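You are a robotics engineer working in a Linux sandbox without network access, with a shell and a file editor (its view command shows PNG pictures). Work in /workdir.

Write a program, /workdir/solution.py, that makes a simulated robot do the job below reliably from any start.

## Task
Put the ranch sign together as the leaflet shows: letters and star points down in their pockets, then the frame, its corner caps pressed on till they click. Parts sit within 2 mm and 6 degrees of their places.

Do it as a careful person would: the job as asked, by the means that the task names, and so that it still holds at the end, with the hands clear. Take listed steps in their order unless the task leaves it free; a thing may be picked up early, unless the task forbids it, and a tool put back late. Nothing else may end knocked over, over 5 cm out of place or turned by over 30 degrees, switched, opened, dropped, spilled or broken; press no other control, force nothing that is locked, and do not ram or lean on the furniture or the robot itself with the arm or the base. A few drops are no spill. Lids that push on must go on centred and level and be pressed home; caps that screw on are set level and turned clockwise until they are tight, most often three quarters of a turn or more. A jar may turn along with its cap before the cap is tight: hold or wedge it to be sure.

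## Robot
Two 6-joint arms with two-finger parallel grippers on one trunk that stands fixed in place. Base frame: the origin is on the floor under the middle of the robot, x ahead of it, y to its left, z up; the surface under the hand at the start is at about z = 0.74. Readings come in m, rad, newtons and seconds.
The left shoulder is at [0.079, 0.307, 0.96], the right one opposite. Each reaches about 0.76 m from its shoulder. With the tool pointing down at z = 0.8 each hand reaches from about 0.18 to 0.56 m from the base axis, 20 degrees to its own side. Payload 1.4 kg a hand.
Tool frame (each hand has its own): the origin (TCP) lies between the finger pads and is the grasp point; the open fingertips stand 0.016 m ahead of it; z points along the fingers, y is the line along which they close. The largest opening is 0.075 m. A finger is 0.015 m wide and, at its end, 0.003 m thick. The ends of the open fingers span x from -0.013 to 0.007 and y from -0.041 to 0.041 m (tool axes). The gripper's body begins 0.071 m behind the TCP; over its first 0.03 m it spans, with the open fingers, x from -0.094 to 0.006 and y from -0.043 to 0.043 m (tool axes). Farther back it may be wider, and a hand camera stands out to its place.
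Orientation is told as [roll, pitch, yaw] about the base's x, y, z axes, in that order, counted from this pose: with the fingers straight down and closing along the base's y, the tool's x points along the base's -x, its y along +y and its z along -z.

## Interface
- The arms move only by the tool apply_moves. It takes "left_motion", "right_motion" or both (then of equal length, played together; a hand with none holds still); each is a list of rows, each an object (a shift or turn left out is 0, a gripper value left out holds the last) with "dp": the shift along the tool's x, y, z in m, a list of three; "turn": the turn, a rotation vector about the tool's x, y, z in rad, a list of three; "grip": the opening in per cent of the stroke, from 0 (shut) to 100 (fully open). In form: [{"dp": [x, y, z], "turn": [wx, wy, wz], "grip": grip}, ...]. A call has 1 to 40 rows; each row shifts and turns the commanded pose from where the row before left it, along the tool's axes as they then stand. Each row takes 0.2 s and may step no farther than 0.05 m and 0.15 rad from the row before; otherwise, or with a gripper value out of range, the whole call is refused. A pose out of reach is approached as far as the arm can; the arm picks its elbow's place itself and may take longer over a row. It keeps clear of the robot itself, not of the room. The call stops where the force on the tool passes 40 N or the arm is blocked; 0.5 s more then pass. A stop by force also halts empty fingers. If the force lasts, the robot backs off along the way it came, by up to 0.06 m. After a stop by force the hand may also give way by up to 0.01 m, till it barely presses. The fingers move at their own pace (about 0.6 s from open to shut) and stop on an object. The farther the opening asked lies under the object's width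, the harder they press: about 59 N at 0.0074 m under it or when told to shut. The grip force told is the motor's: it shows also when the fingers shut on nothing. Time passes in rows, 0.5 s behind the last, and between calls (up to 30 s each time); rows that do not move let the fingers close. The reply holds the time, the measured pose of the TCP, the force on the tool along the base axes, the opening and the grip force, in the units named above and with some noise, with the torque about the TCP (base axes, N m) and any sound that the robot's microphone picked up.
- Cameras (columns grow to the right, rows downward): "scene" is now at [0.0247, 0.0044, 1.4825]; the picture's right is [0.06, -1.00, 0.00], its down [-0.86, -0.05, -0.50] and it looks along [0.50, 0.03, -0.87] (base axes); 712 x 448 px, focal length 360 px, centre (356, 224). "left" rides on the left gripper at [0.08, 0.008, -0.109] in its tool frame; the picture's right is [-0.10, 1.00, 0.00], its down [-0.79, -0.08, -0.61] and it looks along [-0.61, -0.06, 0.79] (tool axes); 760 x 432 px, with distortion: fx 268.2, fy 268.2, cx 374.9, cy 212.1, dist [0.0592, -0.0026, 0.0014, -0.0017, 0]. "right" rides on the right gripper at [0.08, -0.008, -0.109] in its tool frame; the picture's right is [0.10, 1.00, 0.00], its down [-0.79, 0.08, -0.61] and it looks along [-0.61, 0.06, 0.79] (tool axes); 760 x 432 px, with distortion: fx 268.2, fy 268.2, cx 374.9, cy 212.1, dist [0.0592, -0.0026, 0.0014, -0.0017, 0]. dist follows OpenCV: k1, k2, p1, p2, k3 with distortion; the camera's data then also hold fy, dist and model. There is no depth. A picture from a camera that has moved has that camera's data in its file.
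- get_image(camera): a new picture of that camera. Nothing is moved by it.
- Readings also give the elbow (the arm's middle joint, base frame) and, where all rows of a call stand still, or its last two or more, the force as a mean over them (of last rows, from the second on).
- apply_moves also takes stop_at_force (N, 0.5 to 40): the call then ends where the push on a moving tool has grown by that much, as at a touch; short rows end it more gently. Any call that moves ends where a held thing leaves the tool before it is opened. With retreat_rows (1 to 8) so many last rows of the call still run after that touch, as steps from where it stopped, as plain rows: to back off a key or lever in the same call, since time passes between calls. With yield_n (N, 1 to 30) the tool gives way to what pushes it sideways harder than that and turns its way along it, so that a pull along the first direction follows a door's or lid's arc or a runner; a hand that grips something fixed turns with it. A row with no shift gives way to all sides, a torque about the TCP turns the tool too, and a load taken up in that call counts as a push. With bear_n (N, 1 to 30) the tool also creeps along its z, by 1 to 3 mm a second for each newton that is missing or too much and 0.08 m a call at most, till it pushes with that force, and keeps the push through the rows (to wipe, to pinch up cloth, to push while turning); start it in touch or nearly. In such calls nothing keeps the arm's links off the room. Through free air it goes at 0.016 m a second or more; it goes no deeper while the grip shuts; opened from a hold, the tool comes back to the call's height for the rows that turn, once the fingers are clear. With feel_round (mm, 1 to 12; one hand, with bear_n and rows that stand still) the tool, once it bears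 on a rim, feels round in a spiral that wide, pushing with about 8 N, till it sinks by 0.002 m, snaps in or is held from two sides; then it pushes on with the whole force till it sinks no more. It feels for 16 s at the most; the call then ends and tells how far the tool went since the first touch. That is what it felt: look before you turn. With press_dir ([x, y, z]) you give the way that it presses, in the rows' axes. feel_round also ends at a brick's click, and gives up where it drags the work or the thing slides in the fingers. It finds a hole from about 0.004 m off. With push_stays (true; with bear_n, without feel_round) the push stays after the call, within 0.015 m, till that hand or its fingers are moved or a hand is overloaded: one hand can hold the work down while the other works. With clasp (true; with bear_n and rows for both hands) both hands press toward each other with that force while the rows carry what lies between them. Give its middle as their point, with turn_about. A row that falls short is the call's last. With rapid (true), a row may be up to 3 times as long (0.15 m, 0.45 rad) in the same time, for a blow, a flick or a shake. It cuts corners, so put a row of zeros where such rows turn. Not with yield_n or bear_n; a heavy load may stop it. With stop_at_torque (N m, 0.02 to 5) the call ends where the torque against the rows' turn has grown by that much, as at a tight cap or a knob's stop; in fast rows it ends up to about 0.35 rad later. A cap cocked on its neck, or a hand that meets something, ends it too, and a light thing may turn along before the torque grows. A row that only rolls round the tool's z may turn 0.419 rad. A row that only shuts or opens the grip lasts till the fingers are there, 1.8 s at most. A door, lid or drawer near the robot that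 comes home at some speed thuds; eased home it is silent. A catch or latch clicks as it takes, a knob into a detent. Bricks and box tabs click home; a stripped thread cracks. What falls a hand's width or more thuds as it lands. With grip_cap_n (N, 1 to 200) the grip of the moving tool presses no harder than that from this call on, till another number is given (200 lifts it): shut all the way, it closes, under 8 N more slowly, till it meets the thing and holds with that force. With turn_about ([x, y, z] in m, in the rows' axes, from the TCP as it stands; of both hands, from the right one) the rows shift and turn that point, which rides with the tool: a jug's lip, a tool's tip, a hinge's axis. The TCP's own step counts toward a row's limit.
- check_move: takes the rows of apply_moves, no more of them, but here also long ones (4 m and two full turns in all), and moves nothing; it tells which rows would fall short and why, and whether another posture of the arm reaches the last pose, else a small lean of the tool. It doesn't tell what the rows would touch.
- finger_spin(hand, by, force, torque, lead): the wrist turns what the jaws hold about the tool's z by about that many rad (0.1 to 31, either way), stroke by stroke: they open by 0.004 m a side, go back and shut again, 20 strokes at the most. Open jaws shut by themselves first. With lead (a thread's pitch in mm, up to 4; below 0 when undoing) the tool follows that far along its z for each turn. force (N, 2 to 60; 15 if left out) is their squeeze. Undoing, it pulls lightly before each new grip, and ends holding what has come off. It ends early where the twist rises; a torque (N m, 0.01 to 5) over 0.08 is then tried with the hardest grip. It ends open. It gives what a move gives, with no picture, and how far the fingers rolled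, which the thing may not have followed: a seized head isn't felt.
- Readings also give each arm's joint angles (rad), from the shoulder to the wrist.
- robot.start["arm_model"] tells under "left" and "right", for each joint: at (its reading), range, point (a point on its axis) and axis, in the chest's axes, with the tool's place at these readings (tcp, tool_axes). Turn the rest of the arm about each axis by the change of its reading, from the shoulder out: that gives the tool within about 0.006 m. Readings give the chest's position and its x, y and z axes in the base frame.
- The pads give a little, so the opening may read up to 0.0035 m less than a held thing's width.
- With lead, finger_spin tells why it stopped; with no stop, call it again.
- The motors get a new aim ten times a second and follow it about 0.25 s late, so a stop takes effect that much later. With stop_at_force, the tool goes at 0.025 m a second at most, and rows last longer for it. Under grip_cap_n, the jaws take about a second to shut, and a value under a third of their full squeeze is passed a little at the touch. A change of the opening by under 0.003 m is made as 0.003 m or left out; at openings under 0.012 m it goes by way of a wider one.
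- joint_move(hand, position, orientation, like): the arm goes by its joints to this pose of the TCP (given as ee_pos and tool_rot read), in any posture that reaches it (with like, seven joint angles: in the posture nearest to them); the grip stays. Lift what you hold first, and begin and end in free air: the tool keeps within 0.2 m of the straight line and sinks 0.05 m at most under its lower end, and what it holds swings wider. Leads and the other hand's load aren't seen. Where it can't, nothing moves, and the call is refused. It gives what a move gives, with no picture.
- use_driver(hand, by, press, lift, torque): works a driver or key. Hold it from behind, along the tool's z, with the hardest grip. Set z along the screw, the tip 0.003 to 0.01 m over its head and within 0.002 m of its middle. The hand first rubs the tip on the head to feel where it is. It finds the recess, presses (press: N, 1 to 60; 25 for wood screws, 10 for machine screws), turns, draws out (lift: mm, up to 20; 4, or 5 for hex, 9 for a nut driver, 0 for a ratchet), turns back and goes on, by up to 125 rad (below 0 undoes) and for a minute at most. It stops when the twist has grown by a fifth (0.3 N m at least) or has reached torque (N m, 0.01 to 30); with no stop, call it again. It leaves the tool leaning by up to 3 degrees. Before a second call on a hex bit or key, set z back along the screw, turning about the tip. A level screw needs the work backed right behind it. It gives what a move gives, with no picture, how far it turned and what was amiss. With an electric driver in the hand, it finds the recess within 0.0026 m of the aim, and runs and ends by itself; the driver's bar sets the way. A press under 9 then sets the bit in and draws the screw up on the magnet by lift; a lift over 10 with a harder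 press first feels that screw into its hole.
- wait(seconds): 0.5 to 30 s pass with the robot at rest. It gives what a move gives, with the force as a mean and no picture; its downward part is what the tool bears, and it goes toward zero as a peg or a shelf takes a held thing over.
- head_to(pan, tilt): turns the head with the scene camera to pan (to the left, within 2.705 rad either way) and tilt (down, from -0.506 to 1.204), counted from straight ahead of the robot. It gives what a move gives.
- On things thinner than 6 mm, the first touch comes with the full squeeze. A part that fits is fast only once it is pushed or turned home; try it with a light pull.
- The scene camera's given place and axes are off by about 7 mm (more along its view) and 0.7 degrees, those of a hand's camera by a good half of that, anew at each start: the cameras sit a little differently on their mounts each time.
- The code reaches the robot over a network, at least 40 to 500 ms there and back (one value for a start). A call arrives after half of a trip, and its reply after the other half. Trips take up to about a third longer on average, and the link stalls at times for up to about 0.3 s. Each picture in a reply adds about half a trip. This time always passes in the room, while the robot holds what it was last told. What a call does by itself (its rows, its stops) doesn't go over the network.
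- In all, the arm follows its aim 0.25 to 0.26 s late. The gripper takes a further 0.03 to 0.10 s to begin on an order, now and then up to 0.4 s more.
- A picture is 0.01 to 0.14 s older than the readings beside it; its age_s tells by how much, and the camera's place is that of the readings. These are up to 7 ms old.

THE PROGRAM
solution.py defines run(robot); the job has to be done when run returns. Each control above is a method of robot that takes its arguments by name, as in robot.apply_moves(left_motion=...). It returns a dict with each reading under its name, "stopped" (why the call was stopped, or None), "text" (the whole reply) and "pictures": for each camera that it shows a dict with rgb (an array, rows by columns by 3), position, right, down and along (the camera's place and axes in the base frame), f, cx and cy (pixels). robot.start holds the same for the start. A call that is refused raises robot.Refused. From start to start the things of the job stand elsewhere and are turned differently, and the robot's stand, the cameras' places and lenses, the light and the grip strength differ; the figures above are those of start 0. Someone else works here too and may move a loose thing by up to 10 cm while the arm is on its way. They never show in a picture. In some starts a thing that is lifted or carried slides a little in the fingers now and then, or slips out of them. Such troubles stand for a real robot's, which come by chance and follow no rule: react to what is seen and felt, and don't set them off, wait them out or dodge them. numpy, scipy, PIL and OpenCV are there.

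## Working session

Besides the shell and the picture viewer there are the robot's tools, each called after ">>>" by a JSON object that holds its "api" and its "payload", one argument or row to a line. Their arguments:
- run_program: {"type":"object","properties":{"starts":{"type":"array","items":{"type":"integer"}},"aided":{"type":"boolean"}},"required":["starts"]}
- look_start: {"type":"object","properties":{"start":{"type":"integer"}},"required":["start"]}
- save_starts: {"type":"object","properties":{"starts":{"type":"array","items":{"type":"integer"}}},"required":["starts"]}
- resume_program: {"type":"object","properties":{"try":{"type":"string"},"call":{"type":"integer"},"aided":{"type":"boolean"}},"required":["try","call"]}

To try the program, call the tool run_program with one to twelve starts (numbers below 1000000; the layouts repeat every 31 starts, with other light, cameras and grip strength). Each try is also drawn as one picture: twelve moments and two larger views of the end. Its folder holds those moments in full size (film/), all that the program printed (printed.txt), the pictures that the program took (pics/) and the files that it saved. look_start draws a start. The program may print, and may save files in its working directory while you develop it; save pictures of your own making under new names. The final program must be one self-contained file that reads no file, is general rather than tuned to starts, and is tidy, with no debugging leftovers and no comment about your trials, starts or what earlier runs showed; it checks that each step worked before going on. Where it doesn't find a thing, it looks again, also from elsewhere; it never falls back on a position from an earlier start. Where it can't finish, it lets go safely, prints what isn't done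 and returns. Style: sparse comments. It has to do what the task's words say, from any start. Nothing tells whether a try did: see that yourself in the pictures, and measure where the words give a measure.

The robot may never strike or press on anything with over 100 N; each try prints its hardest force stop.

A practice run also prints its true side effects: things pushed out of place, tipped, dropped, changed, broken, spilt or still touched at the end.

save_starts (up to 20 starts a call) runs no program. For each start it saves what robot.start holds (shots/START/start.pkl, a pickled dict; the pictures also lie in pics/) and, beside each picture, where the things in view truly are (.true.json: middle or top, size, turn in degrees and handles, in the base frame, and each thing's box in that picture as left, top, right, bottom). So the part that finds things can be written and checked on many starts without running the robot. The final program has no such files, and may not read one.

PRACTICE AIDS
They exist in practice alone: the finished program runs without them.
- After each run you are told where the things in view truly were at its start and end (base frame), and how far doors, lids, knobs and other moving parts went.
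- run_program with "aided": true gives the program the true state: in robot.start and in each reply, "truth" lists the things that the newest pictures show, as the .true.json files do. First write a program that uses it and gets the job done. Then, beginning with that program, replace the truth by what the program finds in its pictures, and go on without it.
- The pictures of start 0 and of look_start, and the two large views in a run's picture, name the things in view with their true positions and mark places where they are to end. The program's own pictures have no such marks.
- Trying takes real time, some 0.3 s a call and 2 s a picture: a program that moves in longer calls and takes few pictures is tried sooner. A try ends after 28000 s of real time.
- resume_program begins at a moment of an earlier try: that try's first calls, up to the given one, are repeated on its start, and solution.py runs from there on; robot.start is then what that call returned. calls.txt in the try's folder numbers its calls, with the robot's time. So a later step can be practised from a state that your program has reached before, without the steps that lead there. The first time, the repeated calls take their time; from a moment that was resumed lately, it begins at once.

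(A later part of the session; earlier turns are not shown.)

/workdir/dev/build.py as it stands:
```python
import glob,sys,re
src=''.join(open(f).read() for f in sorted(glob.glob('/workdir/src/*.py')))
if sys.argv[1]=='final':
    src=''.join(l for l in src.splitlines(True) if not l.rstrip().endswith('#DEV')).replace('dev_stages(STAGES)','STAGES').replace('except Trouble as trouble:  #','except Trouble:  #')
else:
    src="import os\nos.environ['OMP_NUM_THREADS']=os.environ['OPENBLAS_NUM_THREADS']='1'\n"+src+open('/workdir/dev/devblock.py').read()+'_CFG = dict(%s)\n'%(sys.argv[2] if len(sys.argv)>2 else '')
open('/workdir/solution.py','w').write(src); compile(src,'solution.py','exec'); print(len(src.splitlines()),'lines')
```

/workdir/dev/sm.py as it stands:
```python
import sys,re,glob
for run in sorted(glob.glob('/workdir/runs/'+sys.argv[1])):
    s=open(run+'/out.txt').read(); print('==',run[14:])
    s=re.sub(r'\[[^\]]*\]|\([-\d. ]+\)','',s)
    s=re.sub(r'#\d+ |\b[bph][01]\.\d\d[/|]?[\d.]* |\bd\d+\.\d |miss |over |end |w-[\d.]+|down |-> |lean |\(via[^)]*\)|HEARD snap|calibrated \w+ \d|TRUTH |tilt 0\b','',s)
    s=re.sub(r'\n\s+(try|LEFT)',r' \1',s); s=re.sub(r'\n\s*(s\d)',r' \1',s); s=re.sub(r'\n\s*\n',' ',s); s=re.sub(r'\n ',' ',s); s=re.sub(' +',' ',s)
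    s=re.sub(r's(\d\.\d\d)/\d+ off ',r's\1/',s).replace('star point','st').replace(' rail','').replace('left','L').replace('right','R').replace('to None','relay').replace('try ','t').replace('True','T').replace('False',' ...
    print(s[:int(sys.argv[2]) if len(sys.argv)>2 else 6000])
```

>>> {"api": "run_program", "payload": {
  "starts": [234,236,265,267],
  "aided": true
}}

```text
start 234: the program ran to its end; ended at 267 s after 131 calls; force stops 0; side effects: none; picture: runs/047_start234/film.png
truly, at the start (base frame, m): wooden r letter middle [0.413, -0.201, 0.749], turned -149.0 degrees; wooden a letter middle [0.524, -0.052, 0.749], turned -113.0 degrees; wooden n letter middle [0.314, -0.131, 0.749], turned 165.0 degrees; wooden c letter middle [0.306, 0.011, 0.749], turned 98.0 degrees; wooden h letter middle [0.565, -0.198, 0.749], turned -77.0 degrees; star point middle [0.43, -0.119, 0.751], turned 177.0 degrees; star point middle [0.381, -0.295, 0.751], turned -139.0 degrees; star point middle [0.31, -0.066, 0.751], turned -70.0 degrees; star point middle [0.376, -0.076, 0.751], turned -8.0 degrees; star point middle [0.725, 0.011, 0.751], turned -114.0 degrees; short frame rail middle [0.492, 0.476, 0.748], turned -175.0 degrees; long frame rail middle [0.555, 0.539, 0.748], turned -177.0 degrees; long frame rail middle [0.492, 0.596, 0.748], turned 3.0 degrees; corner cap middle [0.594, -0.04, 0.748], turned 39.0 degrees; corner cap middle [0.562, -0.309, 0.748], turned 82.0 degrees; corner cap middle [0.443, -0.322, 0.748], turned -40.0 degrees
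truly, at the end (base frame, m): wooden r letter middle [0.413, -0.201, 0.749], turned -149.0 degrees; wooden a letter middle [0.524, -0.052, 0.749], turned -113.0 degrees; wooden n letter middle [0.314, -0.131, 0.749], turned 165.0 degrees; wooden c letter middle [0.306, 0.011, 0.749], turned 98.0 degrees; wooden h letter middle [0.565, -0.198, 0.749], turned -77.0 degrees; star point middle [0.43, -0.119, 0.751], turned 177.0 degrees; star point middle [0.381, -0.295, 0.751], turned -139.0 degrees; star point middle [0.31, -0.066, 0.751], turned -70.0 degrees; star point middle [0.376, -0.076, 0.751], turned -8.0 degrees; star point middle [0.492, 0.183, 0.764], turned 125.0 degrees; short frame rail middle [0.492, 0.476, 0.748], turned -175.0 degrees; long frame rail middle [0.555, 0.539, 0.748], turned -177.0 degrees; short frame rail middle [0.464, 0.704, 0.748], turned 24.0 degrees; long frame rail middle [0.492, 0.596, 0.748], turned 3.0 degrees; corner cap middle [0.591, -0.042, 0.748], turned 39.0 degrees; corner cap middle [0.562, -0.309, 0.748], turned 82.0 degrees

start 236: the program ran to its end; ended at 284 s after 119 calls; force stops 0; side effects: none; picture: runs/047_start236/film.png
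truly, at the start (base frame, m): wooden r letter middle [0.59, -0.415, 0.749], turned 103.0 degrees; wooden a letter middle [0.32, 0.049, 0.749], turned -20.0 degrees; wooden n letter middle [0.702, -0.354, 0.749], turned -173.0 degrees; wooden c letter middle [0.36, -0.239, 0.749], turned 168.0 degrees; wooden h letter middle [0.363, -0.323, 0.749], turned 145.0 degrees; star point middle [0.367, -0.422, 0.751], turned 29.0 degrees; star point middle [0.468, -0.246, 0.751], turned 94.0 degrees; star point middle [0.487, -0.526, 0.751], turned -82.0 degrees; star point middle [0.784, -0.192, 0.751], turned 7.0 degrees; star point middle [0.664, -0.483, 0.751], turned -84.0 degrees; short frame rail middle [0.422, 0.257, 0.748], turned -12.0 degrees; long frame rail middle [0.527, 0.361, 0.748], turned 0.0 degrees; short frame rail middle [0.6, 0.48, 0.748], turned -175.0 degrees; long frame rail middle [0.451, 0.409, 0.748], turned -1.0 degrees; corner cap middle [0.551, -0.234, 0.748], turned -173.0 degrees; corner cap middle [0.744, -0.286, 0.748], turned 175.0 degrees
truly, at the end (base frame, m): wooden r letter middle [0.59, -0.415, 0.749], turned 103.0 degrees; wooden a letter middle [0.32, 0.049, 0.749], turned -20.0 degrees; wooden n letter middle [0.702, -0.354, 0.749], turned -173.0 degrees; wooden c letter middle [0.36, -0.239, 0.749], turned 168.0 degrees; wooden h letter middle [0.363, -0.323, 0.749], turned 145.0 degrees; star point middle [0.367, -0.422, 0.751], turned 29.0 degrees; star point middle [0.468, -0.246, 0.751], turned 94.0 degrees; star point middle [0.487, -0.526, 0.751], turned -82.0 degrees; star point middle [0.523, 0.027, 0.764], turned -18.0 degrees; star point middle [0.664, -0.483, 0.751], turned -84.0 degrees; short frame rail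 middle [0.422, 0.257, 0.748], turned -12.0 degrees; long frame rail middle [0.527, 0.361, 0.748], turned 0.0 degrees; short frame rail middle [0.6, 0.48, 0.748], turned -175.0 degrees; long frame rail middle [0.451, 0.409, 0.748], turned -1.0 degrees; corner cap middle [0.551, -0.234, 0.748], turned -173.0 degrees; corner cap middle [0.744, -0.286, 0.748], turned 175.0 degrees

start 265: the program ran to its end; ended at 216 s after 95 calls; force stops 0; side effects: none; picture: runs/047_start265/film.png
truly, at the start (base frame, m): wooden r letter middle [0.413, -0.201, 0.749], turned -149.0 degrees; wooden a letter middle [0.524, -0.052, 0.749], turned -113.0 degrees; wooden n letter middle [0.314, -0.131, 0.749], turned 165.0 degrees; wooden c letter middle [0.306, 0.011, 0.749], turned 98.0 degrees; wooden h letter middle [0.565, -0.198, 0.749], turned -77.0 degrees; star point middle [0.43, -0.118, 0.751], turned 177.0 degrees; star point middle [0.381, -0.295, 0.751], turned -139.0 degrees; star point middle [0.311, -0.066, 0.751], turned -70.0 degrees; star point middle [0.376, -0.076, 0.751], turned -8.0 degrees; star point middle [0.725, 0.011, 0.751], turned -114.0 degrees; short frame rail middle [0.491, 0.476, 0.748], turned -175.0 degrees; long frame rail middle [0.555, 0.54, 0.748], turned -177.0 degrees; long frame rail middle [0.492, 0.596, 0.748], turned 3.0 degrees; corner cap middle [0.594, -0.039, 0.748], turned 39.0 degrees; corner cap middle [0.562, -0.308, 0.748], turned 82.0 degrees; corner cap middle [0.443, -0.322, 0.748], turned -40.0 degrees
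truly, at the end (base frame, m): wooden r letter middle [0.413, -0.201, 0.749], turned -149.0 degrees; wooden a letter middle [0.524, -0.052, 0.749], turned -113.0 degrees; wooden n letter middle [0.314, -0.131, 0.749], turned 165.0 degrees; wooden c letter middle [0.306, 0.011, 0.749], turned 98.0 degrees; wooden h letter middle [0.565, -0.198, 0.749], turned -77.0 degrees; star point middle [0.43, -0.118, 0.751], turned 177.0 degrees; star point middle [0.381, -0.295, 0.751], turned -139.0 degrees; star point middle [0.311, -0.066, 0.751], turned -70.0 degrees; star point middle [0.376, -0.076, 0.751], turned -8.0 degrees; star point middle [0.523, 0.227, 0.764], turned -18.0 degrees; short frame rail middle [0.491, 0.476, 0.748], turned -175.0 degrees; long frame rail middle [0.555, 0.54, 0.748], turned -177.0 degrees; short frame rail middle [0.464, 0.704, 0.748], turned 24.0 degrees; long frame rail middle [0.492, 0.596, 0.748], turned 3.0 degrees; corner cap middle [0.594, -0.039, 0.748], turned 39.0 degrees; corner cap middle [0.562, -0.308, 0.748], turned 82.0 degrees

start 267: the program ran to its end; ended at 204 s after 100 calls; force stops 0; side effects: none; picture: runs/047_start267/film.png
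truly, at the start (base frame, m): wooden r letter middle [0.59, -0.415, 0.749], turned 103.0 degrees; wooden a letter middle [0.32, 0.049, 0.749], turned -20.0 degrees; wooden n letter middle [0.702, -0.354, 0.749], turned -173.0 degrees; wooden c letter middle [0.36, -0.239, 0.749], turned 168.0 degrees; wooden h letter middle [0.363, -0.323, 0.749], turned 145.0 degrees; star point middle [0.367, -0.422, 0.751], turned 29.0 degrees; star point middle [0.468, -0.246, 0.751], turned 94.0 degrees; star point middle [0.487, -0.526, 0.751], turned -82.0 degrees; star point middle [0.784, -0.192, 0.751], turned 7.0 degrees; star point middle [0.664, -0.483, 0.751], turned -84.0 degrees; short frame rail middle [0.422, 0.257, 0.748], turned -12.0 degrees; long frame rail middle [0.527, 0.361, 0.748], turned 0.0 degrees; short frame rail middle [0.6, 0.48, 0.748], turned -175.0 degrees; long frame rail middle [0.451, 0.409, 0.748], turned -1.0 degrees; corner cap middle [0.551, -0.234, 0.748], turned -173.0 degrees; corner cap middle [0.744, -0.286, 0.748], turned 175.0 degrees
truly, at the end (base frame, m): wooden r letter middle [0.59, -0.415, 0.749], turned 103.0 degrees; wooden a letter middle [0.32, 0.049, 0.749], turned -20.0 degrees; wooden n letter middle [0.702, -0.354, 0.749], turned -173.0 degrees; wooden c letter middle [0.36, -0.239, 0.749], turned 168.0 degrees; wooden h letter middle [0.363, -0.323, 0.749], turned 145.0 degrees; star point middle [0.367, -0.422, 0.751], turned 29.0 degrees; star point middle [0.468, -0.246, 0.751], turned 94.0 degrees; star point middle [0.487, -0.526, 0.751], turned -82.0 degrees; star point middle [0.491, -0.017, 0.764], turned 126.0 degrees; star point middle [0.664, -0.483, 0.751], turned -84.0 degrees; short frame rail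 middle [0.422, 0.257, 0.748], turned -12.0 degrees; long frame rail middle [0.527, 0.361, 0.748], turned 0.0 degrees; short frame rail middle [0.6, 0.48, 0.748], turned -175.0 degrees; long frame rail middle [0.451, 0.409, 0.748], turned -1.0 degrees; corner cap middle [0.55, -0.234, 0.748], turned -173.0 degrees; corner cap middle [0.744, -0.286, 0.748], turned 175.0 degrees
```

```bash
cd /workdir/dev; python sm.py '047_*' 1500 | grep -v '^look\|Traceback'; grep -h "away w\|resync" ../runs/047*/out.txt | cut -c1-150
```

```text
== 047_start234
4 DRAG st R 66 on off 
39 EXAMINE st r is 3 z0.748 tilt 90
45 DRAG st R 56 on off 
70 EXAMINE st r is 3 z0.748 tilt 90
76 DRAG st R 40 on off 
101 EXAMINE st r is 3 z0.748 tilt 90
106 DRAG st R 30 on off 
131 EXAMINE st r is 3 z0.748 tilt 90
136 DRAG st R 30 on off 
160 EXAMINE st r is 3 z0.748 tilt 90
164 st R 0 relay r OTHER LIE
173 st R 20 relay r 
hz0.766 tilt 28 away w24.0 z0.751 
215 EXAMINE st 
r is 0 z0.751 
231 st L 10 to 3 t0 HOME s0.87/189 rise 0.2 LEFT T z0.764 s0.72/147 rise 0.6 inspected st 1 1 real 339 cpu 48 clock 267.3

== 047_start236
5 DRAG st R 66 on off 
45 EXAMINE st r is 6 z0.748 tilt 90
51 DRAG st R 56 on off 
78 EXAMINE st r is 6 z0.748 tilt 90
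84 DRAG st R 40 on off 
112 EXAMINE st r is 6 z0.748 tilt 90
118 DRAG st R 40 on off 
146 EXAMINE st r is 6 z0.748 tilt 90
151 st R 35 relay r OTHER LIE
159 st R 28 relay r 
hz0.762 tilt 29 away w24.1 z0.751 
210 EXAMINE st r is 0 z0.751 
217 st L -15 to 1 t0 HOME s0.81/153 rise 0.8 LEFT T z0.764 s0.74/153 rise 0.2 inspected st 1 1 real 330 cpu 42 clock 283.4

== 047_start265
5 DRAG st R 66 on off look 18 2 T 
48 EXAMINE st r is 0 z0.751 
54 DRAG st R 56 on off 
84 EXAMINE st r is 0 z0.751 
90 DRAG st R 40 on off look 18 2 T 
121 EXAMINE st r is 0 z0.751 
127 st R 41 relay hz0.781 156 st L 0 to 1 t0 HOME s0.68/140 rise 0.4 LEFT T z0.764 s0.62/116 rise -0.2 inspected st 1 1 real 247 cpu 24 clock 216.0

== 047_start267
4 DRAG st R 66 on off 
40 EXAMINE st r is 0 z0.751 
46 DRAG st R 60 on off 
71 EXAMINE st r is 0 z0.751 
76 DRAG st R 47 on off 
101 EXAMINE st r is 0 z0.751 
106 DRAG st R 40 on off 
130 EXAMINE st r is 0 z0.751 
135 DRAG st R 30 on off 
160 EXAMINE st r is 0 z0.751 
165 st R 28 to 3 t0 HOME s0.79/186 rise 0.2 LEFT T z0.764 s0.69/153 rise -0.0 inspected st 1 1 real 248 cpu 33 clock 204.0

#99 away w24.0 [-31. 2. -0.9] TRUTH z0.751 tilt 0
#86 away w24.1 [-32.2 -0.4 -1.3] TRUTH z0.751 tilt 0
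```

```bash
cd /workdir/dev; cp -r ../src ../src_047; python build.py dev "stages=[2,3,4],roll=2,drop=[('cap',60,0.03),('cap',70,0.03)],until=1200"
```

```text
2356 lines
```

>>> {"api": "run_program", "payload": {
  "starts": [200,205,216,223],
  "aided": true
}}

```text
start 200: the program ran to its end; ended at 4 s after 4 calls; force stops 0; side effects: none; picture: runs/048_start200/film.png
truly, at the start (base frame, m): wooden r letter middle [0.352, -0.394, 0.749], turned 78.0 degrees; wooden a letter middle [0.473, -0.35, 0.749], turned 127.0 degrees; wooden n letter middle [0.525, -0.46, 0.749], turned -158.0 degrees; wooden c letter middle [0.308, -0.194, 0.749], turned -146.0 degrees; wooden h letter middle [0.259, -0.365, 0.749], turned 50.0 degrees; star point middle [0.619, -0.381, 0.751], turned 128.0 degrees; star point middle [0.652, -0.265, 0.751], turned 5.0 degrees; star point middle [0.498, -0.272, 0.751], turned -24.0 degrees; star point middle [0.249, -0.073, 0.751], turned 162.0 degrees; star point middle [0.356, -0.297, 0.751], turned -57.0 degrees; short frame rail middle [0.425, 0.274, 0.748], turned -8.0 degrees; long frame rail middle [0.439, 0.391, 0.748], turned 0.0 degrees; short frame rail middle [0.44, 0.338, 0.748], turned -4.0 degrees; long frame rail middle [0.436, 0.542, 0.748], turned -4.0 degrees; corner cap middle [0.438, -0.219, 0.748], turned -18.0 degrees; corner cap middle [0.564, -0.208, 0.748], turned 106.0 degrees
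truly, at the end (base frame, m): wooden r letter middle [0.352, -0.394, 0.749], turned 78.0 degrees; wooden a letter middle [0.473, -0.35, 0.749], turned 127.0 degrees; wooden n letter middle [0.525, -0.46, 0.749], turned -158.0 degrees; wooden c letter middle [0.308, -0.194, 0.749], turned -146.0 degrees; wooden h letter middle [0.259, -0.365, 0.749], turned 50.0 degrees; star point middle [0.619, -0.381, 0.751], turned 128.0 degrees; star point middle [0.652, -0.265, 0.751], turned 5.0 degrees; star point middle [0.498, -0.272, 0.751], turned -24.0 degrees; star point middle [0.249, -0.073, 0.751], turned 162.0 degrees; star point middle [0.356, -0.297, 0.751], turned -57.0 degrees; short frame rail middle [0.425, 0.274, 0.748], turned -8.0 degrees; long frame rail middle [0.439, 0.391, 0.748], turned 0.0 degrees; short frame rail middle [0.44, 0.338, 0.748], turned -4.0 degrees; long frame rail middle [0.436, 0.542, 0.748], turned -4.0 degrees; corner cap middle [0.438, -0.219, 0.748], turned -18.0 degrees; corner cap middle [0.564, -0.208, 0.748], turned 106.0 degrees
CRASH

start 205: the program ran to its end; ended at 55 s after 29 calls; force stops 0; side effects: none; picture: runs/048_start205/film.png
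truly, at the start (base frame, m): wooden r letter middle [0.59, -0.415, 0.749], turned 103.0 degrees; wooden a letter middle [0.32, 0.049, 0.749], turned -20.0 degrees; wooden n letter middle [0.702, -0.354, 0.749], turned -173.0 degrees; wooden c letter middle [0.36, -0.239, 0.749], turned 168.0 degrees; wooden h letter middle [0.363, -0.323, 0.749], turned 145.0 degrees; star point middle [0.367, -0.422, 0.751], turned 29.0 degrees; star point middle [0.468, -0.246, 0.751], turned 94.0 degrees; star point middle [0.487, -0.526, 0.751], turned -82.0 degrees; star point middle [0.784, -0.192, 0.751], turned 7.0 degrees; star point middle [0.664, -0.483, 0.751], turned -84.0 degrees; short frame rail middle [0.422, 0.257, 0.748], turned -12.0 degrees; long frame rail middle [0.527, 0.361, 0.748], turned 0.0 degrees; short frame rail middle [0.6, 0.48, 0.748], turned -175.0 degrees; long frame rail middle [0.451, 0.409, 0.748], turned -1.0 degrees; corner cap middle [0.551, -0.234, 0.748], turned -173.0 degrees; corner cap middle [0.744, -0.286, 0.748], turned 175.0 degrees
truly, at the end (base frame, m): wooden r letter middle [0.59, -0.415, 0.749], turned 103.0 degrees; wooden a letter middle [0.32, 0.049, 0.749], turned -20.0 degrees; wooden n letter middle [0.702, -0.354, 0.749], turned -173.0 degrees; wooden c letter middle [0.36, -0.239, 0.749], turned 168.0 degrees; wooden h letter middle [0.363, -0.323, 0.749], turned 145.0 degrees; star point middle [0.367, -0.422, 0.751], turned 29.0 degrees; star point middle [0.468, -0.246, 0.751], turned 94.0 degrees; star point middle [0.487, -0.526, 0.751], turned -82.0 degrees; star point middle [0.784, -0.192, 0.751], turned 7.0 degrees; star point middle [0.664, -0.483, 0.751], turned -84.0 degrees; short frame rail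 middle [0.425, 0.224, 0.751], turned -1.0 degrees; long frame rail middle [0.527, 0.361, 0.748], turned 0.0 degrees; short frame rail middle [0.6, 0.48, 0.748], turned -175.0 degrees; long frame rail middle [0.451, 0.409, 0.748], turned -1.0 degrees; corner cap middle [0.551, -0.234, 0.748], turned -173.0 degrees; corner cap middle [0.744, -0.286, 0.748], turned 175.0 degrees
CRASH

start 216: the program ran to its end; ended at 5 s after 4 calls; force stops 0; side effects: none; picture: runs/048_start216/film.png
truly, at the start (base frame, m): wooden r letter middle [0.398, -0.303, 0.749], turned 11.0 degrees; wooden a letter middle [0.425, -0.189, 0.749], turned 153.0 degrees; wooden n letter middle [0.398, -0.411, 0.749], turned -20.0 degrees; wooden c letter middle [0.291, -0.224, 0.749], turned -169.0 degrees; wooden h letter middle [0.69, -0.281, 0.749], turned -127.0 degrees; star point middle [0.487, -0.127, 0.751], turned 179.0 degrees; star point middle [0.601, -0.081, 0.751], turned -84.0 degrees; star point middle [0.304, -0.407, 0.751], turned -81.0 degrees; star point middle [0.275, -0.142, 0.751], turned 165.0 degrees; star point middle [0.361, -0.114, 0.751], turned -53.0 degrees; short frame rail middle [0.376, 0.332, 0.748], turned -12.0 degrees; long frame rail middle [0.399, 0.411, 0.748], turned 6.0 degrees; long frame rail middle [0.408, 0.493, 0.748], turned -6.0 degrees; corner cap middle [0.631, -0.177, 0.748], turned -33.0 degrees; corner cap middle [0.507, -0.258, 0.748], turned 109.0 degrees; corner cap middle [0.539, -0.362, 0.748], turned 131.0 degrees
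truly, at the end (base frame, m): wooden r letter middle [0.398, -0.303, 0.749], turned 11.0 degrees; wooden a letter middle [0.425, -0.189, 0.749], turned 153.0 degrees; wooden n letter middle [0.398, -0.411, 0.749], turned -20.0 degrees; wooden c letter middle [0.291, -0.224, 0.749], turned -169.0 degrees; wooden h letter middle [0.69, -0.281, 0.749], turned -127.0 degrees; star point middle [0.487, -0.127, 0.751], turned 179.0 degrees; star point middle [0.601, -0.081, 0.751], turned -84.0 degrees; star point middle [0.304, -0.407, 0.751], turned -81.0 degrees; star point middle [0.275, -0.142, 0.751], turned 165.0 degrees; star point middle [0.361, -0.114, 0.751], turned -53.0 degrees; short frame rail middle [0.376, 0.332, 0.748], turned -12.0 degrees; long frame rail middle [0.399, 0.411, 0.748], turned 6.0 degrees; short frame rail middle [0.429, 0.635, 0.748], turned 29.0 degrees; long frame rail middle [0.408, 0.493, 0.748], turned -6.0 degrees; corner cap middle [0.631, -0.177, 0.748], turned -33.0 degrees; corner cap middle [0.507, -0.258, 0.748], turned 109.0 degrees
CRASH

start 223: the program ran to its end; ended at 4 s after 4 calls; force stops 0; side effects: none; picture: runs/048_start223/film.png
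truly, at the start (base frame, m): wooden r letter middle [0.764, -0.339, 0.749], turned 171.0 degrees; wooden n letter middle [0.357, -0.235, 0.749], turned 37.0 degrees; wooden c letter middle [0.317, -0.12, 0.749], turned 143.0 degrees; wooden h letter middle [0.563, -0.22, 0.749], turned 25.0 degrees; star point middle [0.439, -0.376, 0.751], turned 103.0 degrees; star point middle [0.572, -0.33, 0.751], turned 101.0 degrees; star point middle [0.579, -0.418, 0.751], turned -141.0 degrees; star point middle [0.296, -0.388, 0.751], turned -116.0 degrees; star point middle [0.401, -0.445, 0.751], turned 4.0 degrees; short frame rail middle [0.396, 0.239, 0.748], turned -174.0 degrees; long frame rail middle [0.474, 0.346, 0.748], turned 3.0 degrees; short frame rail middle [0.47, 0.293, 0.748], turned 1.0 degrees; long frame rail middle [0.531, 0.45, 0.748], turned -165.0 degrees; corner cap middle [0.642, -0.106, 0.748], turned -143.0 degrees; corner cap middle [0.696, -0.212, 0.748], turned -67.0 degrees; corner cap middle [0.404, -0.315, 0.748], turned -177.0 degrees
truly, at the end (base frame, m): wooden r letter middle [0.764, -0.339, 0.749], turned 171.0 degrees; wooden a letter middle [0.696, -0.471, 0.749], turned -40.0 degrees; wooden n letter middle [0.357, -0.235, 0.749], turned 37.0 degrees; wooden c letter middle [0.317, -0.12, 0.749], turned 143.0 degrees; wooden h letter middle [0.563, -0.22, 0.749], turned 25.0 degrees; star point middle [0.439, -0.376, 0.751], turned 103.0 degrees; star point middle [0.572, -0.33, 0.751], turned 101.0 degrees; star point middle [0.579, -0.418, 0.751], turned -141.0 degrees; star point middle [0.296, -0.388, 0.751], turned -116.0 degrees; star point middle [0.401, -0.445, 0.751], turned 4.0 degrees; short frame rail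 middle [0.396, 0.239, 0.748], turned -174.0 degrees; long frame rail middle [0.474, 0.346, 0.748], turned 3.0 degrees; short frame rail middle [0.47, 0.293, 0.748], turned 1.0 degrees; long frame rail middle [0.531, 0.45, 0.748], turned -165.0 degrees; corner cap middle [0.642, -0.106, 0.748], turned -143.0 degrees; corner cap middle [0.696, -0.212, 0.748], turned -67.0 degrees
CRASH
```

```bash
cd /workdir/dev; python sm.py '048_*' 3300 | grep -v '^look\|Traceback' | cut -c1-170
```

```text
== 048_start200
== 048_start205
5 short L 0 relay hz0.764 tilt 61 away w24.0 z0.751 tilt 90
ROLLED
== 048_start216
== 048_start223
```

```bash
cd /workdir; tail -12 runs/048_start200/out.txt | cut -c1-200; tail -5 runs/048_start205/out.txt | cut -c1-200
```

```text
  File "solution.py", line 2299, in limited
    advance(job, kinds)
    ~~~~~~~^^^^^^^^^^^^
  File "solution.py", line 2353, in advance
    job.setbacks.clear(); advance0(job, kinds)
                          ~~~~~~~~^^^^^^^^^^^^
  File "solution.py", line 2299, in limited
    advance(job, kinds)
    ~~~~~~~^^^^^^^^^^^^
RecursionError: maximum recursion depth exceeded

real 6 cpu 2 clock 4.0
    advance(job, kinds)
    ~~~~~~~^^^^^^^^^^^^
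RecursionError: maximum recursion depth exceeded

real 61 cpu 4 clock 54.0
```

```bash
cd /workdir/dev; python build.py dev "stages=[2,3,4],roll=2,drop=[('cap',60,0.03),('cap',70,0.03)]"
```

```text
2356 lines
```

>>> {"api": "run_program", "payload": {
  "starts": [200,205,216,223],
  "aided": true
}}

```text
start 200: the program ran to its end; ended at 2047 s after 1031 calls; force stops 1, the hardest at 40 N; side effects: none; picture: runs/049_start200/film.png
truly, at the start (base frame, m): wooden r letter middle [0.352, -0.394, 0.749], turned 78.0 degrees; wooden a letter middle [0.473, -0.35, 0.749], turned 127.0 degrees; wooden n letter middle [0.525, -0.46, 0.749], turned -158.0 degrees; wooden c letter middle [0.308, -0.194, 0.749], turned -146.0 degrees; wooden h letter middle [0.259, -0.365, 0.749], turned 50.0 degrees; star point middle [0.619, -0.381, 0.751], turned 128.0 degrees; star point middle [0.652, -0.265, 0.751], turned 5.0 degrees; star point middle [0.498, -0.272, 0.751], turned -24.0 degrees; star point middle [0.249, -0.073, 0.751], turned 162.0 degrees; star point middle [0.356, -0.297, 0.751], turned -57.0 degrees; short frame rail middle [0.425, 0.274, 0.748], turned -8.0 degrees; long frame rail middle [0.439, 0.391, 0.748], turned 0.0 degrees; short frame rail middle [0.44, 0.338, 0.748], turned -4.0 degrees; long frame rail middle [0.436, 0.542, 0.748], turned -4.0 degrees; corner cap middle [0.438, -0.219, 0.748], turned -18.0 degrees; corner cap middle [0.564, -0.208, 0.748], turned 106.0 degrees
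truly, at the end (base frame, m): wooden r letter middle [0.352, -0.394, 0.749], turned 78.0 degrees; wooden a letter middle [0.473, -0.35, 0.749], turned 127.0 degrees; wooden n letter middle [0.525, -0.46, 0.749], turned -158.0 degrees; wooden c letter middle [0.308, -0.194, 0.749], turned -146.0 degrees; wooden h letter middle [0.259, -0.365, 0.749], turned 50.0 degrees; star point middle [0.619, -0.381, 0.751], turned 128.0 degrees; star point middle [0.652, -0.265, 0.751], turned 5.0 degrees; star point middle [0.499, -0.272, 0.751], turned -24.0 degrees; star point middle [0.253, -0.074, 0.751], turned 167.0 degrees; star point middle [0.356, -0.297, 0.751], turned -57.0 degrees; short frame rail middle [0.436, 0.198, 0.766], turned 0.0 degrees; long frame rail middle [0.332, 0.049, 0.766], turned -90.0 degrees; short frame rail middle [0.436, -0.1, 0.766], turned 0.0 degrees; long frame rail middle [0.539, 0.049, 0.766], turned -90.0 degrees; corner cap middle [0.333, -0.1, 0.783], turned -88.0 degrees; corner cap middle [0.539, -0.1, 0.783], turned -102.0 degrees
Not done. Still to be placed: R x1, A x1, N x1, C x1, H x1, star point x5, cap x1

start 205: the program ran to its end; ended at 2821 s after 1256 calls; force stops 0; side effects: none; picture: runs/049_start205/film.png
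truly, at the start (base frame, m): wooden r letter middle [0.59, -0.415, 0.749], turned 103.0 degrees; wooden a letter middle [0.32, 0.049, 0.749], turned -20.0 degrees; wooden n letter middle [0.702, -0.354, 0.749], turned -173.0 degrees; wooden c letter middle [0.36, -0.239, 0.749], turned 168.0 degrees; wooden h letter middle [0.363, -0.323, 0.749], turned 145.0 degrees; star point middle [0.367, -0.422, 0.751], turned 29.0 degrees; star point middle [0.468, -0.246, 0.751], turned 94.0 degrees; star point middle [0.487, -0.526, 0.751], turned -82.0 degrees; star point middle [0.784, -0.192, 0.751], turned 7.0 degrees; star point middle [0.664, -0.483, 0.751], turned -84.0 degrees; short frame rail middle [0.422, 0.257, 0.748], turned -12.0 degrees; long frame rail middle [0.527, 0.361, 0.748], turned 0.0 degrees; short frame rail middle [0.6, 0.48, 0.748], turned -175.0 degrees; long frame rail middle [0.451, 0.409, 0.748], turned -1.0 degrees; corner cap middle [0.551, -0.234, 0.748], turned -173.0 degrees; corner cap middle [0.744, -0.286, 0.748], turned 175.0 degrees
truly, at the end (base frame, m): wooden r letter middle [0.59, -0.415, 0.749], turned 103.0 degrees; wooden a letter middle [0.32, 0.049, 0.749], turned -20.0 degrees; wooden n letter middle [0.702, -0.354, 0.749], turned -173.0 degrees; wooden c letter middle [0.36, -0.239, 0.749], turned 168.0 degrees; wooden h letter middle [0.363, -0.323, 0.749], turned 145.0 degrees; star point middle [0.367, -0.422, 0.751], turned 29.0 degrees; star point middle [0.468, -0.246, 0.751], turned 94.0 degrees; star point middle [0.487, -0.526, 0.751], turned -82.0 degrees; star point middle [0.784, -0.192, 0.751], turned 7.0 degrees; star point middle [0.664, -0.483, 0.751], turned -84.0 degrees; short frame rail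 middle [0.486, 0.148, 0.766], turned 0.0 degrees; long frame rail middle [0.383, -0.001, 0.766], turned -90.0 degrees; short frame rail middle [0.486, -0.15, 0.766], turned 180.0 degrees; long frame rail middle [0.589, -0.001, 0.766], turned -90.0 degrees; corner cap middle [0.553, -0.129, 0.766], turned 60.0 degrees; corner cap middle [0.744, -0.286, 0.748], turned 175.0 degrees
Not done. Still to be placed: R x1, A x1, N x1, C x1, H x1, star point x5, cap x3

start 216: the program ran to its end; ended at 2229 s after 1050 calls; force stops 1, the hardest at 40 N; side effects: none; picture: runs/049_start216/film.png
truly, at the start (base frame, m): wooden r letter middle [0.398, -0.303, 0.749], turned 11.0 degrees; wooden a letter middle [0.425, -0.189, 0.749], turned 153.0 degrees; wooden n letter middle [0.398, -0.411, 0.749], turned -20.0 degrees; wooden c letter middle [0.291, -0.224, 0.749], turned -169.0 degrees; wooden h letter middle [0.69, -0.281, 0.749], turned -127.0 degrees; star point middle [0.487, -0.127, 0.751], turned 179.0 degrees; star point middle [0.601, -0.081, 0.751], turned -84.0 degrees; star point middle [0.304, -0.407, 0.751], turned -81.0 degrees; star point middle [0.275, -0.142, 0.751], turned 165.0 degrees; star point middle [0.361, -0.114, 0.751], turned -53.0 degrees; short frame rail middle [0.376, 0.332, 0.748], turned -12.0 degrees; long frame rail middle [0.399, 0.411, 0.748], turned 6.0 degrees; long frame rail middle [0.408, 0.493, 0.748], turned -6.0 degrees; corner cap middle [0.631, -0.177, 0.748], turned -33.0 degrees; corner cap middle [0.507, -0.258, 0.748], turned 109.0 degrees; corner cap middle [0.539, -0.362, 0.748], turned 131.0 degrees
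truly, at the end (base frame, m): wooden r letter middle [0.398, -0.303, 0.749], turned 11.0 degrees; wooden a letter middle [0.425, -0.189, 0.749], turned 153.0 degrees; wooden n letter middle [0.398, -0.411, 0.749], turned -20.0 degrees; wooden c letter middle [0.291, -0.224, 0.749], turned -169.0 degrees; wooden h letter middle [0.69, -0.281, 0.749], turned -127.0 degrees; star point middle [0.487, -0.127, 0.751], turned 179.0 degrees; star point middle [0.601, -0.081, 0.751], turned -84.0 degrees; star point middle [0.304, -0.407, 0.751], turned -81.0 degrees; star point middle [0.275, -0.142, 0.751], turned 165.0 degrees; star point middle [0.361, -0.114, 0.751], turned -53.0 degrees; short frame rail middle [0.436, 0.248, 0.766], turned 0.0 degrees; long frame rail middle [0.333, 0.099, 0.766], turned -90.0 degrees; short frame rail middle [0.436, -0.05, 0.766], turned 0.0 degrees; long frame rail middle [0.539, 0.099, 0.766], turned -90.0 degrees; corner cap middle [0.256, 0.006, 0.748], turned -116.0 degrees; corner cap middle [0.507, -0.258, 0.748], turned 109.0 degrees
Not done. Still to be placed: R x1, A x1, N x1, C x1, H x1, star point x5, cap x4

start 223: the program ran to its end; ended at 436 s after 230 calls; force stops 0; side effects: none; picture: runs/049_start223/film.png
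truly, at the start (base frame, m): wooden r letter middle [0.764, -0.339, 0.749], turned 171.0 degrees; wooden n letter middle [0.357, -0.235, 0.749], turned 37.0 degrees; wooden c letter middle [0.317, -0.12, 0.749], turned 143.0 degrees; wooden h letter middle [0.563, -0.22, 0.749], turned 25.0 degrees; star point middle [0.439, -0.376, 0.751], turned 103.0 degrees; star point middle [0.572, -0.33, 0.751], turned 101.0 degrees; star point middle [0.579, -0.418, 0.751], turned -141.0 degrees; star point middle [0.296, -0.388, 0.751], turned -116.0 degrees; star point middle [0.401, -0.445, 0.751], turned 4.0 degrees; short frame rail middle [0.396, 0.239, 0.748], turned -174.0 degrees; long frame rail middle [0.474, 0.346, 0.748], turned 3.0 degrees; short frame rail middle [0.47, 0.293, 0.748], turned 1.0 degrees; long frame rail middle [0.531, 0.45, 0.748], turned -165.0 degrees; corner cap middle [0.642, -0.106, 0.748], turned -143.0 degrees; corner cap middle [0.696, -0.212, 0.748], turned -67.0 degrees; corner cap middle [0.404, -0.315, 0.748], turned -177.0 degrees
truly, at the end (base frame, m): wooden r letter middle [0.764, -0.339, 0.749], turned 171.0 degrees; wooden a letter middle [0.696, -0.471, 0.749], turned -40.0 degrees; wooden n letter middle [0.357, -0.235, 0.749], turned 37.0 degrees; wooden c letter middle [0.317, -0.12, 0.749], turned 143.0 degrees; wooden h letter middle [0.563, -0.22, 0.749], turned 25.0 degrees; star point middle [0.439, -0.376, 0.751], turned 103.0 degrees; star point middle [0.572, -0.33, 0.751], turned 101.0 degrees; star point middle [0.579, -0.418, 0.751], turned -141.0 degrees; star point middle [0.296, -0.388, 0.751], turned -116.0 degrees; star point middle [0.401, -0.445, 0.751], turned 4.0 degrees; short frame rail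 middle [0.486, 0.149, 0.766], turned 180.0 degrees; long frame rail middle [0.474, 0.346, 0.748], turned 3.0 degrees; short frame rail middle [0.453, 0.246, 0.751], turned -20.0 degrees; long frame rail middle [0.531, 0.45, 0.748], turned -165.0 degrees; corner cap middle [0.642, -0.106, 0.748], turned -143.0 degrees; corner cap middle [0.696, -0.212, 0.748], turned -67.0 degrees
Not done. Still to be placed: R x1, A x1, N x1, C x1, H x1, star point x5, short rail x1, long rail x2, cap x4
```

```bash
cd /workdir/dev; python sm.py '049_*' 3300 | grep -v '^look\|Traceback' | cut -c1-170
```

```text
== 049_start200
4 short L 0 to 1 t0 S HOME s0.90/448 rise -1.4 LEFT T z0.766 
55 short L 10 to 0 t0 S HOME s0.95/464 rise 0.3 LEFT T z0.766 s0.54/303 rise 1.5 inspected short 1 1 s0.40/340 rise -0.2 inspected short 1 1 s0.90/497 rise 4.2 inspected 
119 long L 0 to 1 t0 S HOME s0.76/228 rise -0.7 LEFT T z0.766 
160 long L 0 to 0 t0 SLID S HOME s0.87/258 rise -0.3 LEFT T z0.766 s0.60/486 rise 0.0 inspected long 1 1 s0.59/516 rise -2.2 inspected long 1 1 s0.56/505 rise -0.1 inspec
225 cap L 28 to 0 TROUBLE DROPPED ON PURPOSE
252 cap R 0 to 1 NO DROP SPOT t1 SLID S HOME LEFT T z0.783 
300 cap R -15 to 2 t1 SLID S S HOME LEFT T z0.783 
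353 cap R 28 to 0 t0 S HOME LEFT T 
386 EXAMINE cap r 0.09 3 r 0.00 0 RULED OUT 
397 EXAMINE cap r is 2 
403 cap R 0 relay r OTHER LIE
407 cap L 0 to 3 t0 S S S FAIL t1 S S S FAIL t0 S S S FAIL TROUBLE the part doesn't go in h look 18 2 T 
540 EXAMINE cap r is 0 
545 cap L 10 to 3 t0 S S S FAIL t1 S S S FAIL t0 S S S FAIL TROUBLE the part doesn't go in h look 18 2 T 
670 EXAMINE cap r is 0 
674 cap L -15 to 3 t0 S S S FAIL t1 S S S FAIL t0 S S S FAIL TROUBLE the part doesn't go in h look 18 2 T 
809 EXAMINE cap r is 2 
815 cap L 0 relay r OTHER LIE
826 cap L 20 to 3 t0 S FAIL t1 S FAIL t0 S FAIL TROUBLE the part doesn't go in h look 18 2 T 
914 EXAMINE cap r is 0 
919 cap L 35 to 3 t0 SLID S FAIL t1 S S FAIL t0 S FAIL TROUBLE the part doesn't go in h look 18 2 T 
1009 EXAMINE cap r is 0 
1015 cap L -30 to 3 t0 SLID S FAIL t1 S S S FAIL t0 S S S FAIL TROUBLE the part doesn't go in
SLID h look 18 2 T 
1127 EXAMINE cap r is 0 
1131 cap L 0 to 3 t0 S S S FAIL t1 S S S FAIL t0 S S S FAIL TROUBLE the part doesn't go in h look 18 2 T 
1253 EXAMINE cap r is 0 
1258 cap L 10 to 3 t0 S S S FAIL t1 S S S FAIL t0 S S S FAIL TROUBLE the part doesn't go in h look 18 2 T 
1387 EXAMINE cap r is 0 
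1391 cap L -15 to 3 t0 S S S FAIL t1 S S S FAIL t0 S S S FAIL TROUBLE the part doesn't go in
SLID h look 17 2 T 
1511 EXAMINE cap r is 2 
1517 cap L 0 relay r OTHER LIE
1527 cap L 41 to 3 t0 SLID S FAIL t1 SLID S FAIL t0 S FAIL TROUBLE the part doesn't go in h look 18 2 T 
1609 EXAMINE cap r is 0 
1615 cap L 20 to 3 t0 S FAIL t1 S S FAIL t0 S FAIL TROUBLE the part doesn't go in h look 18 2 T 
1707 EXAMINE cap r is 0 
1711 cap L 28 to 3 t0 SLID S FAIL t1 S S FAIL t0 S FAIL TROUBLE the part doesn't go in h look 18 2 T 
1795 EXAMINE cap r is 2 
1801 cap L 0 relay r OTHER LIE
1812 cap L 46 to 3 t0 S FAIL t1 S FAIL t0 S FAIL TROUBLE the part doesn't go in h look 18 2 T 
1890 EXAMINE cap r is 0 
1895 cap L 35 to 3 t0 SLID S STOP stopped in row 1 (L hand): the force on the tool passed its limit at 40 N (the readings are from after the stop); the commanded pose is 
1941 EXAMINE cap r is 2 
1947 cap R 0 relay r 0.65 7 
h away w20.4 
1982 EXAMINE cap r is 0 
1986 cap L 41 to 3 (resync ) TROUBLE the part isn't where it was
2005 EXAMINE cap r is 0 
2010 cap L 35 to 3 STOP stopped in row 1 (L hand): t
== 049_start205
5 short L 0 relay hz0.764 tilt 61 away w24.0 z0.751 tilt 90
ROLLED
54 EXAMINE short r 0.30 3 is 9 z0.751 tilt 90
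60 short L 10 relay r 0.26 5 
hz0.757 tilt 29 away w17.8 z0.748 
95 EXAMINE short r is 0 z0.748 
100 short L 0 relay 
hz0.762 tilt 61 away w24.0 z0.751 tilt 90
ROLLED
134 EXAMINE short r 0.24 2 is 9 z0.751 tilt 90
139 short L 10 relay r 0.26 5 
hz0.758 tilt 29 away w17.8 z0.748 
175 EXAMINE short r is 0 z0.748 
180 short L 0 to 1 r t0 S HOME s0.87/360 rise -0.7 LEFT T z0.766 
226 short L 35 to 0 t0 SLID S HOME s0.90/390 rise 1.2 LEFT T z0.766 s0.52/291 rise 1.4 inspected short 1 1 s0.48/352 rise -0.1 inspected short 1 1 s0.71/408 rise 0.4 insp
298 long L 0 to 1 t0 S HOME s0.80/267 rise -0.8 LEFT T z0.766 
350 long L 10 to 0 t7 S HOME s0.88/615 rise 8.7 s0.52/466 rise 9.1 inspected long 0 1 s0.62/576 rise 8.0 inspected long 0 1
LOOSE long z0.770 tilt 2 LEFT F z0.770 tilt 2
406 EXAMINE long r 0.62 2 is 0 z0.770 tilt 2
411 long L 46 SKEW 4 to 0 t1 SLID S S S FAIL t3 SLID S S S FAIL t1 SLID S FAIL TROUBLE the part doesn't go in SLID hz0.755 tilt 3 look 18 2 T 
561 EXAMINE long r is 0 z0.748 
566 long L 35 to 0 r t3 SLID S HOME s0.94/408 rise 0.4 LEFT T z0.766 s0.57/464 rise 0.2 inspected long 1 1 s0.62/587 rise -2.4 inspected long 1 1 s0.47/419 rise 0.0 inspe
641 cap R 0 to 1 TROUBLE DROPPED ON PURPOSE
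693 EXAMINE cap r 0.47 22 is 1 z0.766 tilt 180
698 cap R 10 to 1 TROUBLE DROPPED ON PURPOSE
728 EXAMINE cap r 0.39 2 r 0.65 12 is 1 z0.766 tilt 180
738 cap R -15 to 1 t1 S HOME LEFT T 
776 DRAG cap R 30 
TROUBLE! the part isn't where it was
790 EXAMINE cap r 0.27 12 r 0.62 14 is 2 z0.766 tilt 180
799 cap R 10 relay r 0.53 5 
h away w20.4 
837 EXAMINE cap r is 0 
842 cap L 0 to 0 t0 S S S FAIL t1 S S S FAIL t0 S S S FAIL TROUBLE the part doesn't go in h look 18 2 T 
979 EXAMINE cap r is 0 
985 cap L 10 to 0 t0 S S FAIL t1 S FAIL t0 SLID S S S FAIL TROUBLE the part doesn't go in h look 18 2 T 
1100 EXAMINE cap r is 0 
1106 cap L -15 to 0 t0 SLID S S S FAIL t1 SLID S S S FAIL t0 SLID S S S FAIL TROUBLE the part doesn't go in h look 18 2 T 
1255 EXAMINE cap r is 0 
1261 cap L 20 to 0 t0 SLID S FAIL t1 S FAIL t0 S S S FAIL TROUBLE the part doesn't go in h look 18 2 T 
1358 EXAMINE cap r is 0 
1364 cap L 28 to 0 t0 S FAIL t1 S FAIL t0 S FAIL TROUBLE the part doesn't go in h look 18 2 T 
1462 EXAMINE cap r is 2 
1468 cap L 0 relay r 0.61 1 
h away w21.4 
1508 EXAMINE cap r is 0 
1513 cap L 35 to 0 t0 SLID S FAIL t1 S FAIL t0 S FAIL TROUBLE the part doesn't go in h look 18 2 T 
1606 EXAMINE cap r is 0 
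1611 cap R 28 to 0 t0 S S S FAIL t0 S S S FAIL t0 S S FAIL TROUBLE the part doesn't go in h look 18 2 T 
1744 EXAMINE cap r is 0 
1750 cap R 20 to 2 t0 S S S FAIL t0 S S S FAIL t0 S S S FAIL TROUBLE the part doesn't go in h look 18 2 T 
1889 EXAMINE cap r is 0 
1895 cap R 35 to 0 t0 S FAIL t0 SLID S FAIL t0 S FAIL TROUBLE the part doesn't go in h look 18 2 T 
1998 EXAMINE cap r is 0 
2004 cap L 0 to 0 t0 SLID S S S FAIL t1 S S S FAIL t0 S S S FAIL TROUBLE the part doesn't go in h look 18 
== 049_start216
4 short L 0 to 1 t0 SLID S HOME s0.76/510 rise 1.0 LEFT T z0.766 
61 short L 0 to 0 t0 S HOME s0.90/481 rise 0.3 LEFT T z0.766 s0.96/624 rise 2.2 inspected short 1 1 s0.91/609 rise -0.1 inspected short 1 1 s0.50/250 rise 0.7 inspected s
123 long L 0 to 1 t0 SLID S HOME s0.77/288 rise -0.8 LEFT T z0.766 
171 long L 0 to 0 t0 S HOME s0.88/298 rise 1.2 LEFT T z0.766 s0.49/485 rise -0.0 inspected long 1 1 s0.56/542 rise -0.9 inspected long 1 1 s0.60/583 rise 0.0 inspected lo
238 cap R 28 to 1 TROUBLE the fingers didn't close on the part
272 EXAMINE cap r is 0 z0.748 
277 cap R 35 to 1 TROUBLE DROPPED ON PURPOSE
302 EXAMINE cap r is 0 z0.748 tilt 180
309 cap L 0 to 0 
NO DROP SPOT t0 S S S FAIL t1 S S S FAIL t0 S S S FAIL TROUBLE the part doesn't go in hz0.756 tilt 180 look 18 4 T 
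426 EXAMINE cap r is 0 z0.748 tilt 180
433 cap R 0 to 1 
TROUBLE the part isn't where it was
449 EXAMINE cap r is 0 z0.748 tilt 180
456 cap L 10 to 0 t0 S S S FAIL t1 S FAIL t0 S S S FAIL TROUBLE the part doesn't go in hz0.757 tilt 180 look 18 3 T 
566 EXAMINE cap r is 0 z0.748 tilt 180
573 cap R 10 to 1 
TROUBLE the part isn't where it was
589 EXAMINE cap r is 0 z0.748 tilt 180
596 cap L -15 to 0 t0 SLID S S S FAIL t1 S S S FAIL t0 S S S FAIL TROUBLE the part doesn't go in hz0.751 tilt 175 look 18 3 T 
740 EXAMINE cap r is 0 z0.748 tilt 180
747 cap R -15 to 1 t1 S S S FAIL t0 S S S FAIL t1 S S S FAIL TROUBLE the part doesn't go in hz0.753 tilt 177 look 18 2 T 
874 EXAMINE cap r is 0 z0.748 tilt 180
881 cap L 20 to 0 t0 S FAIL t1 S FAIL t0 S S FAIL TROUBLE the part doesn't go in hz0.757 tilt 179 look 18 2 T 
965 EXAMINE cap r is 0 z0.748 tilt 180
972 cap R 20 to 1 t1 SLID S S S FAIL t0 S S S FAIL t1 S S S FAIL TROUBLE the part doesn't go in hz0.757 tilt 178 look 18 2 T 
1099 EXAMINE cap r is 0 z0.748 tilt 180
1105 cap L 28 to 0 t0 S S FAIL t1 S FAIL t0 S FAIL TROUBLE the part doesn't go in hz0.757 tilt 177 look 18 2 T 
1188 EXAMINE cap r is 0 z0.748 tilt 180
1195 cap L 35 to 0 t1 S FAIL t0 SLID S FAIL t1 S FAIL TROUBLE the part doesn't go in hz0.759 tilt 169 look 18 2 T 
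1270 EXAMINE cap r is 0 z0.748 tilt 180
1276 cap L -30 to 0 t0 S S S FAIL t1 S S S FAIL t0 S S S FAIL TROUBLE the part doesn't go in
SLID hz0.758 tilt 178
STOP stopped in row 6 (L hand): the force on the tool passed its limit at 40 N (the readings are from after the stop); the commanded pose is now the mea
1392 EXAMINE cap r is 0 z0.748 tilt 180
1398 cap L 0 to 0 t0 S S S FAIL t1 S FAIL t0 S S S FAIL TROUBLE the part doesn't go in hz0.757 tilt 178 look 18 3 T 
1503 EXAMINE cap r is 0 z0.748 tilt 180
1509 cap R 0 to 1 
TROUBLE the part isn't where it was
1526 EXAMINE cap r is 0 z0.748 tilt 180
1532 cap L 10 to 0 t0 S FAIL t1 S FAIL t0 S FAIL TROUBLE the part doesn't go in hz0.757 tilt 178 look 18 3 T 
1604 EXAMINE cap r is 0 z0.748 tilt 180
1610 cap R 10 to 1 t1 SLID S S S FAIL t0 SLID S S S FAIL t1 S S S FAIL TROUBLE the part doesn't go in hz0.751 tilt 176 look 18 2 T 
1749 EXAMINE cap r is 0 z0.748 tilt 180
1756 cap L -15 to 0 t0 S S S FAIL t1 S S S FAIL t0 SLID S S S FAIL TROUBLE the part does
== 049_start223
4 short L 0 to 1 t0 S HOME s0.89/459 rise -0.8 LEFT T z0.766 
61 short L 28 relay 
hz0.758 tilt 62 away w23.6 z0.751 tilt 90
ROLLED
90 EXAMINE short r 0.50 7 is 9 z0.751 tilt 90
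95 DRAG short L 30 on off 
118 EXAMINE short r 0.48 6 is 9 z0.751 tilt 90
123 DRAG short L 30 on off 
143 EXAMINE short r 0.45 7 is 9 z0.751 tilt 90
148 DRAG short L 30 on off 
171 EXAMINE short r 0.50 7 is 9 z0.751 tilt 90
176 DRAG short L 30 on off 
197 EXAMINE short r 0.49 4 is 9 z0.751 tilt 90
201 DRAG short L 30 on off 
225 EXAMINE short r 0.52 6 is 9 z0.751 tilt 90
229 DRAG short L 30 on off 
250 EXAMINE short r 0.47 4 is 9 z0.751 tilt 90
255 DRAG short L 30 on off 
278 EXAMINE short r 0.48 7 is 9 z0.751 tilt 90
282 DRAG short L 30 on off 
303 EXAMINE short r 0.38 5 is 9 z0.751 tilt 90
308 DRAG short L 30 on off 
331 EXAMINE short r 0.52 6 is 9 z0.751 tilt 90
336 DRAG short L 30 on off 
356 EXAMINE short r 0.53 7 is 9 z0.751 tilt 90
361 DRAG short L 30 on off 
384 EXAMINE short r 0.53 5 is 9 z0.751 tilt 90
388 DRAG short L 30 on off 
411 EXAMINE short r 0.47 7 is 9 z0.751 tilt 90
416 DRAG short L 30 on off real 451 cpu 55 clock 435.6
```

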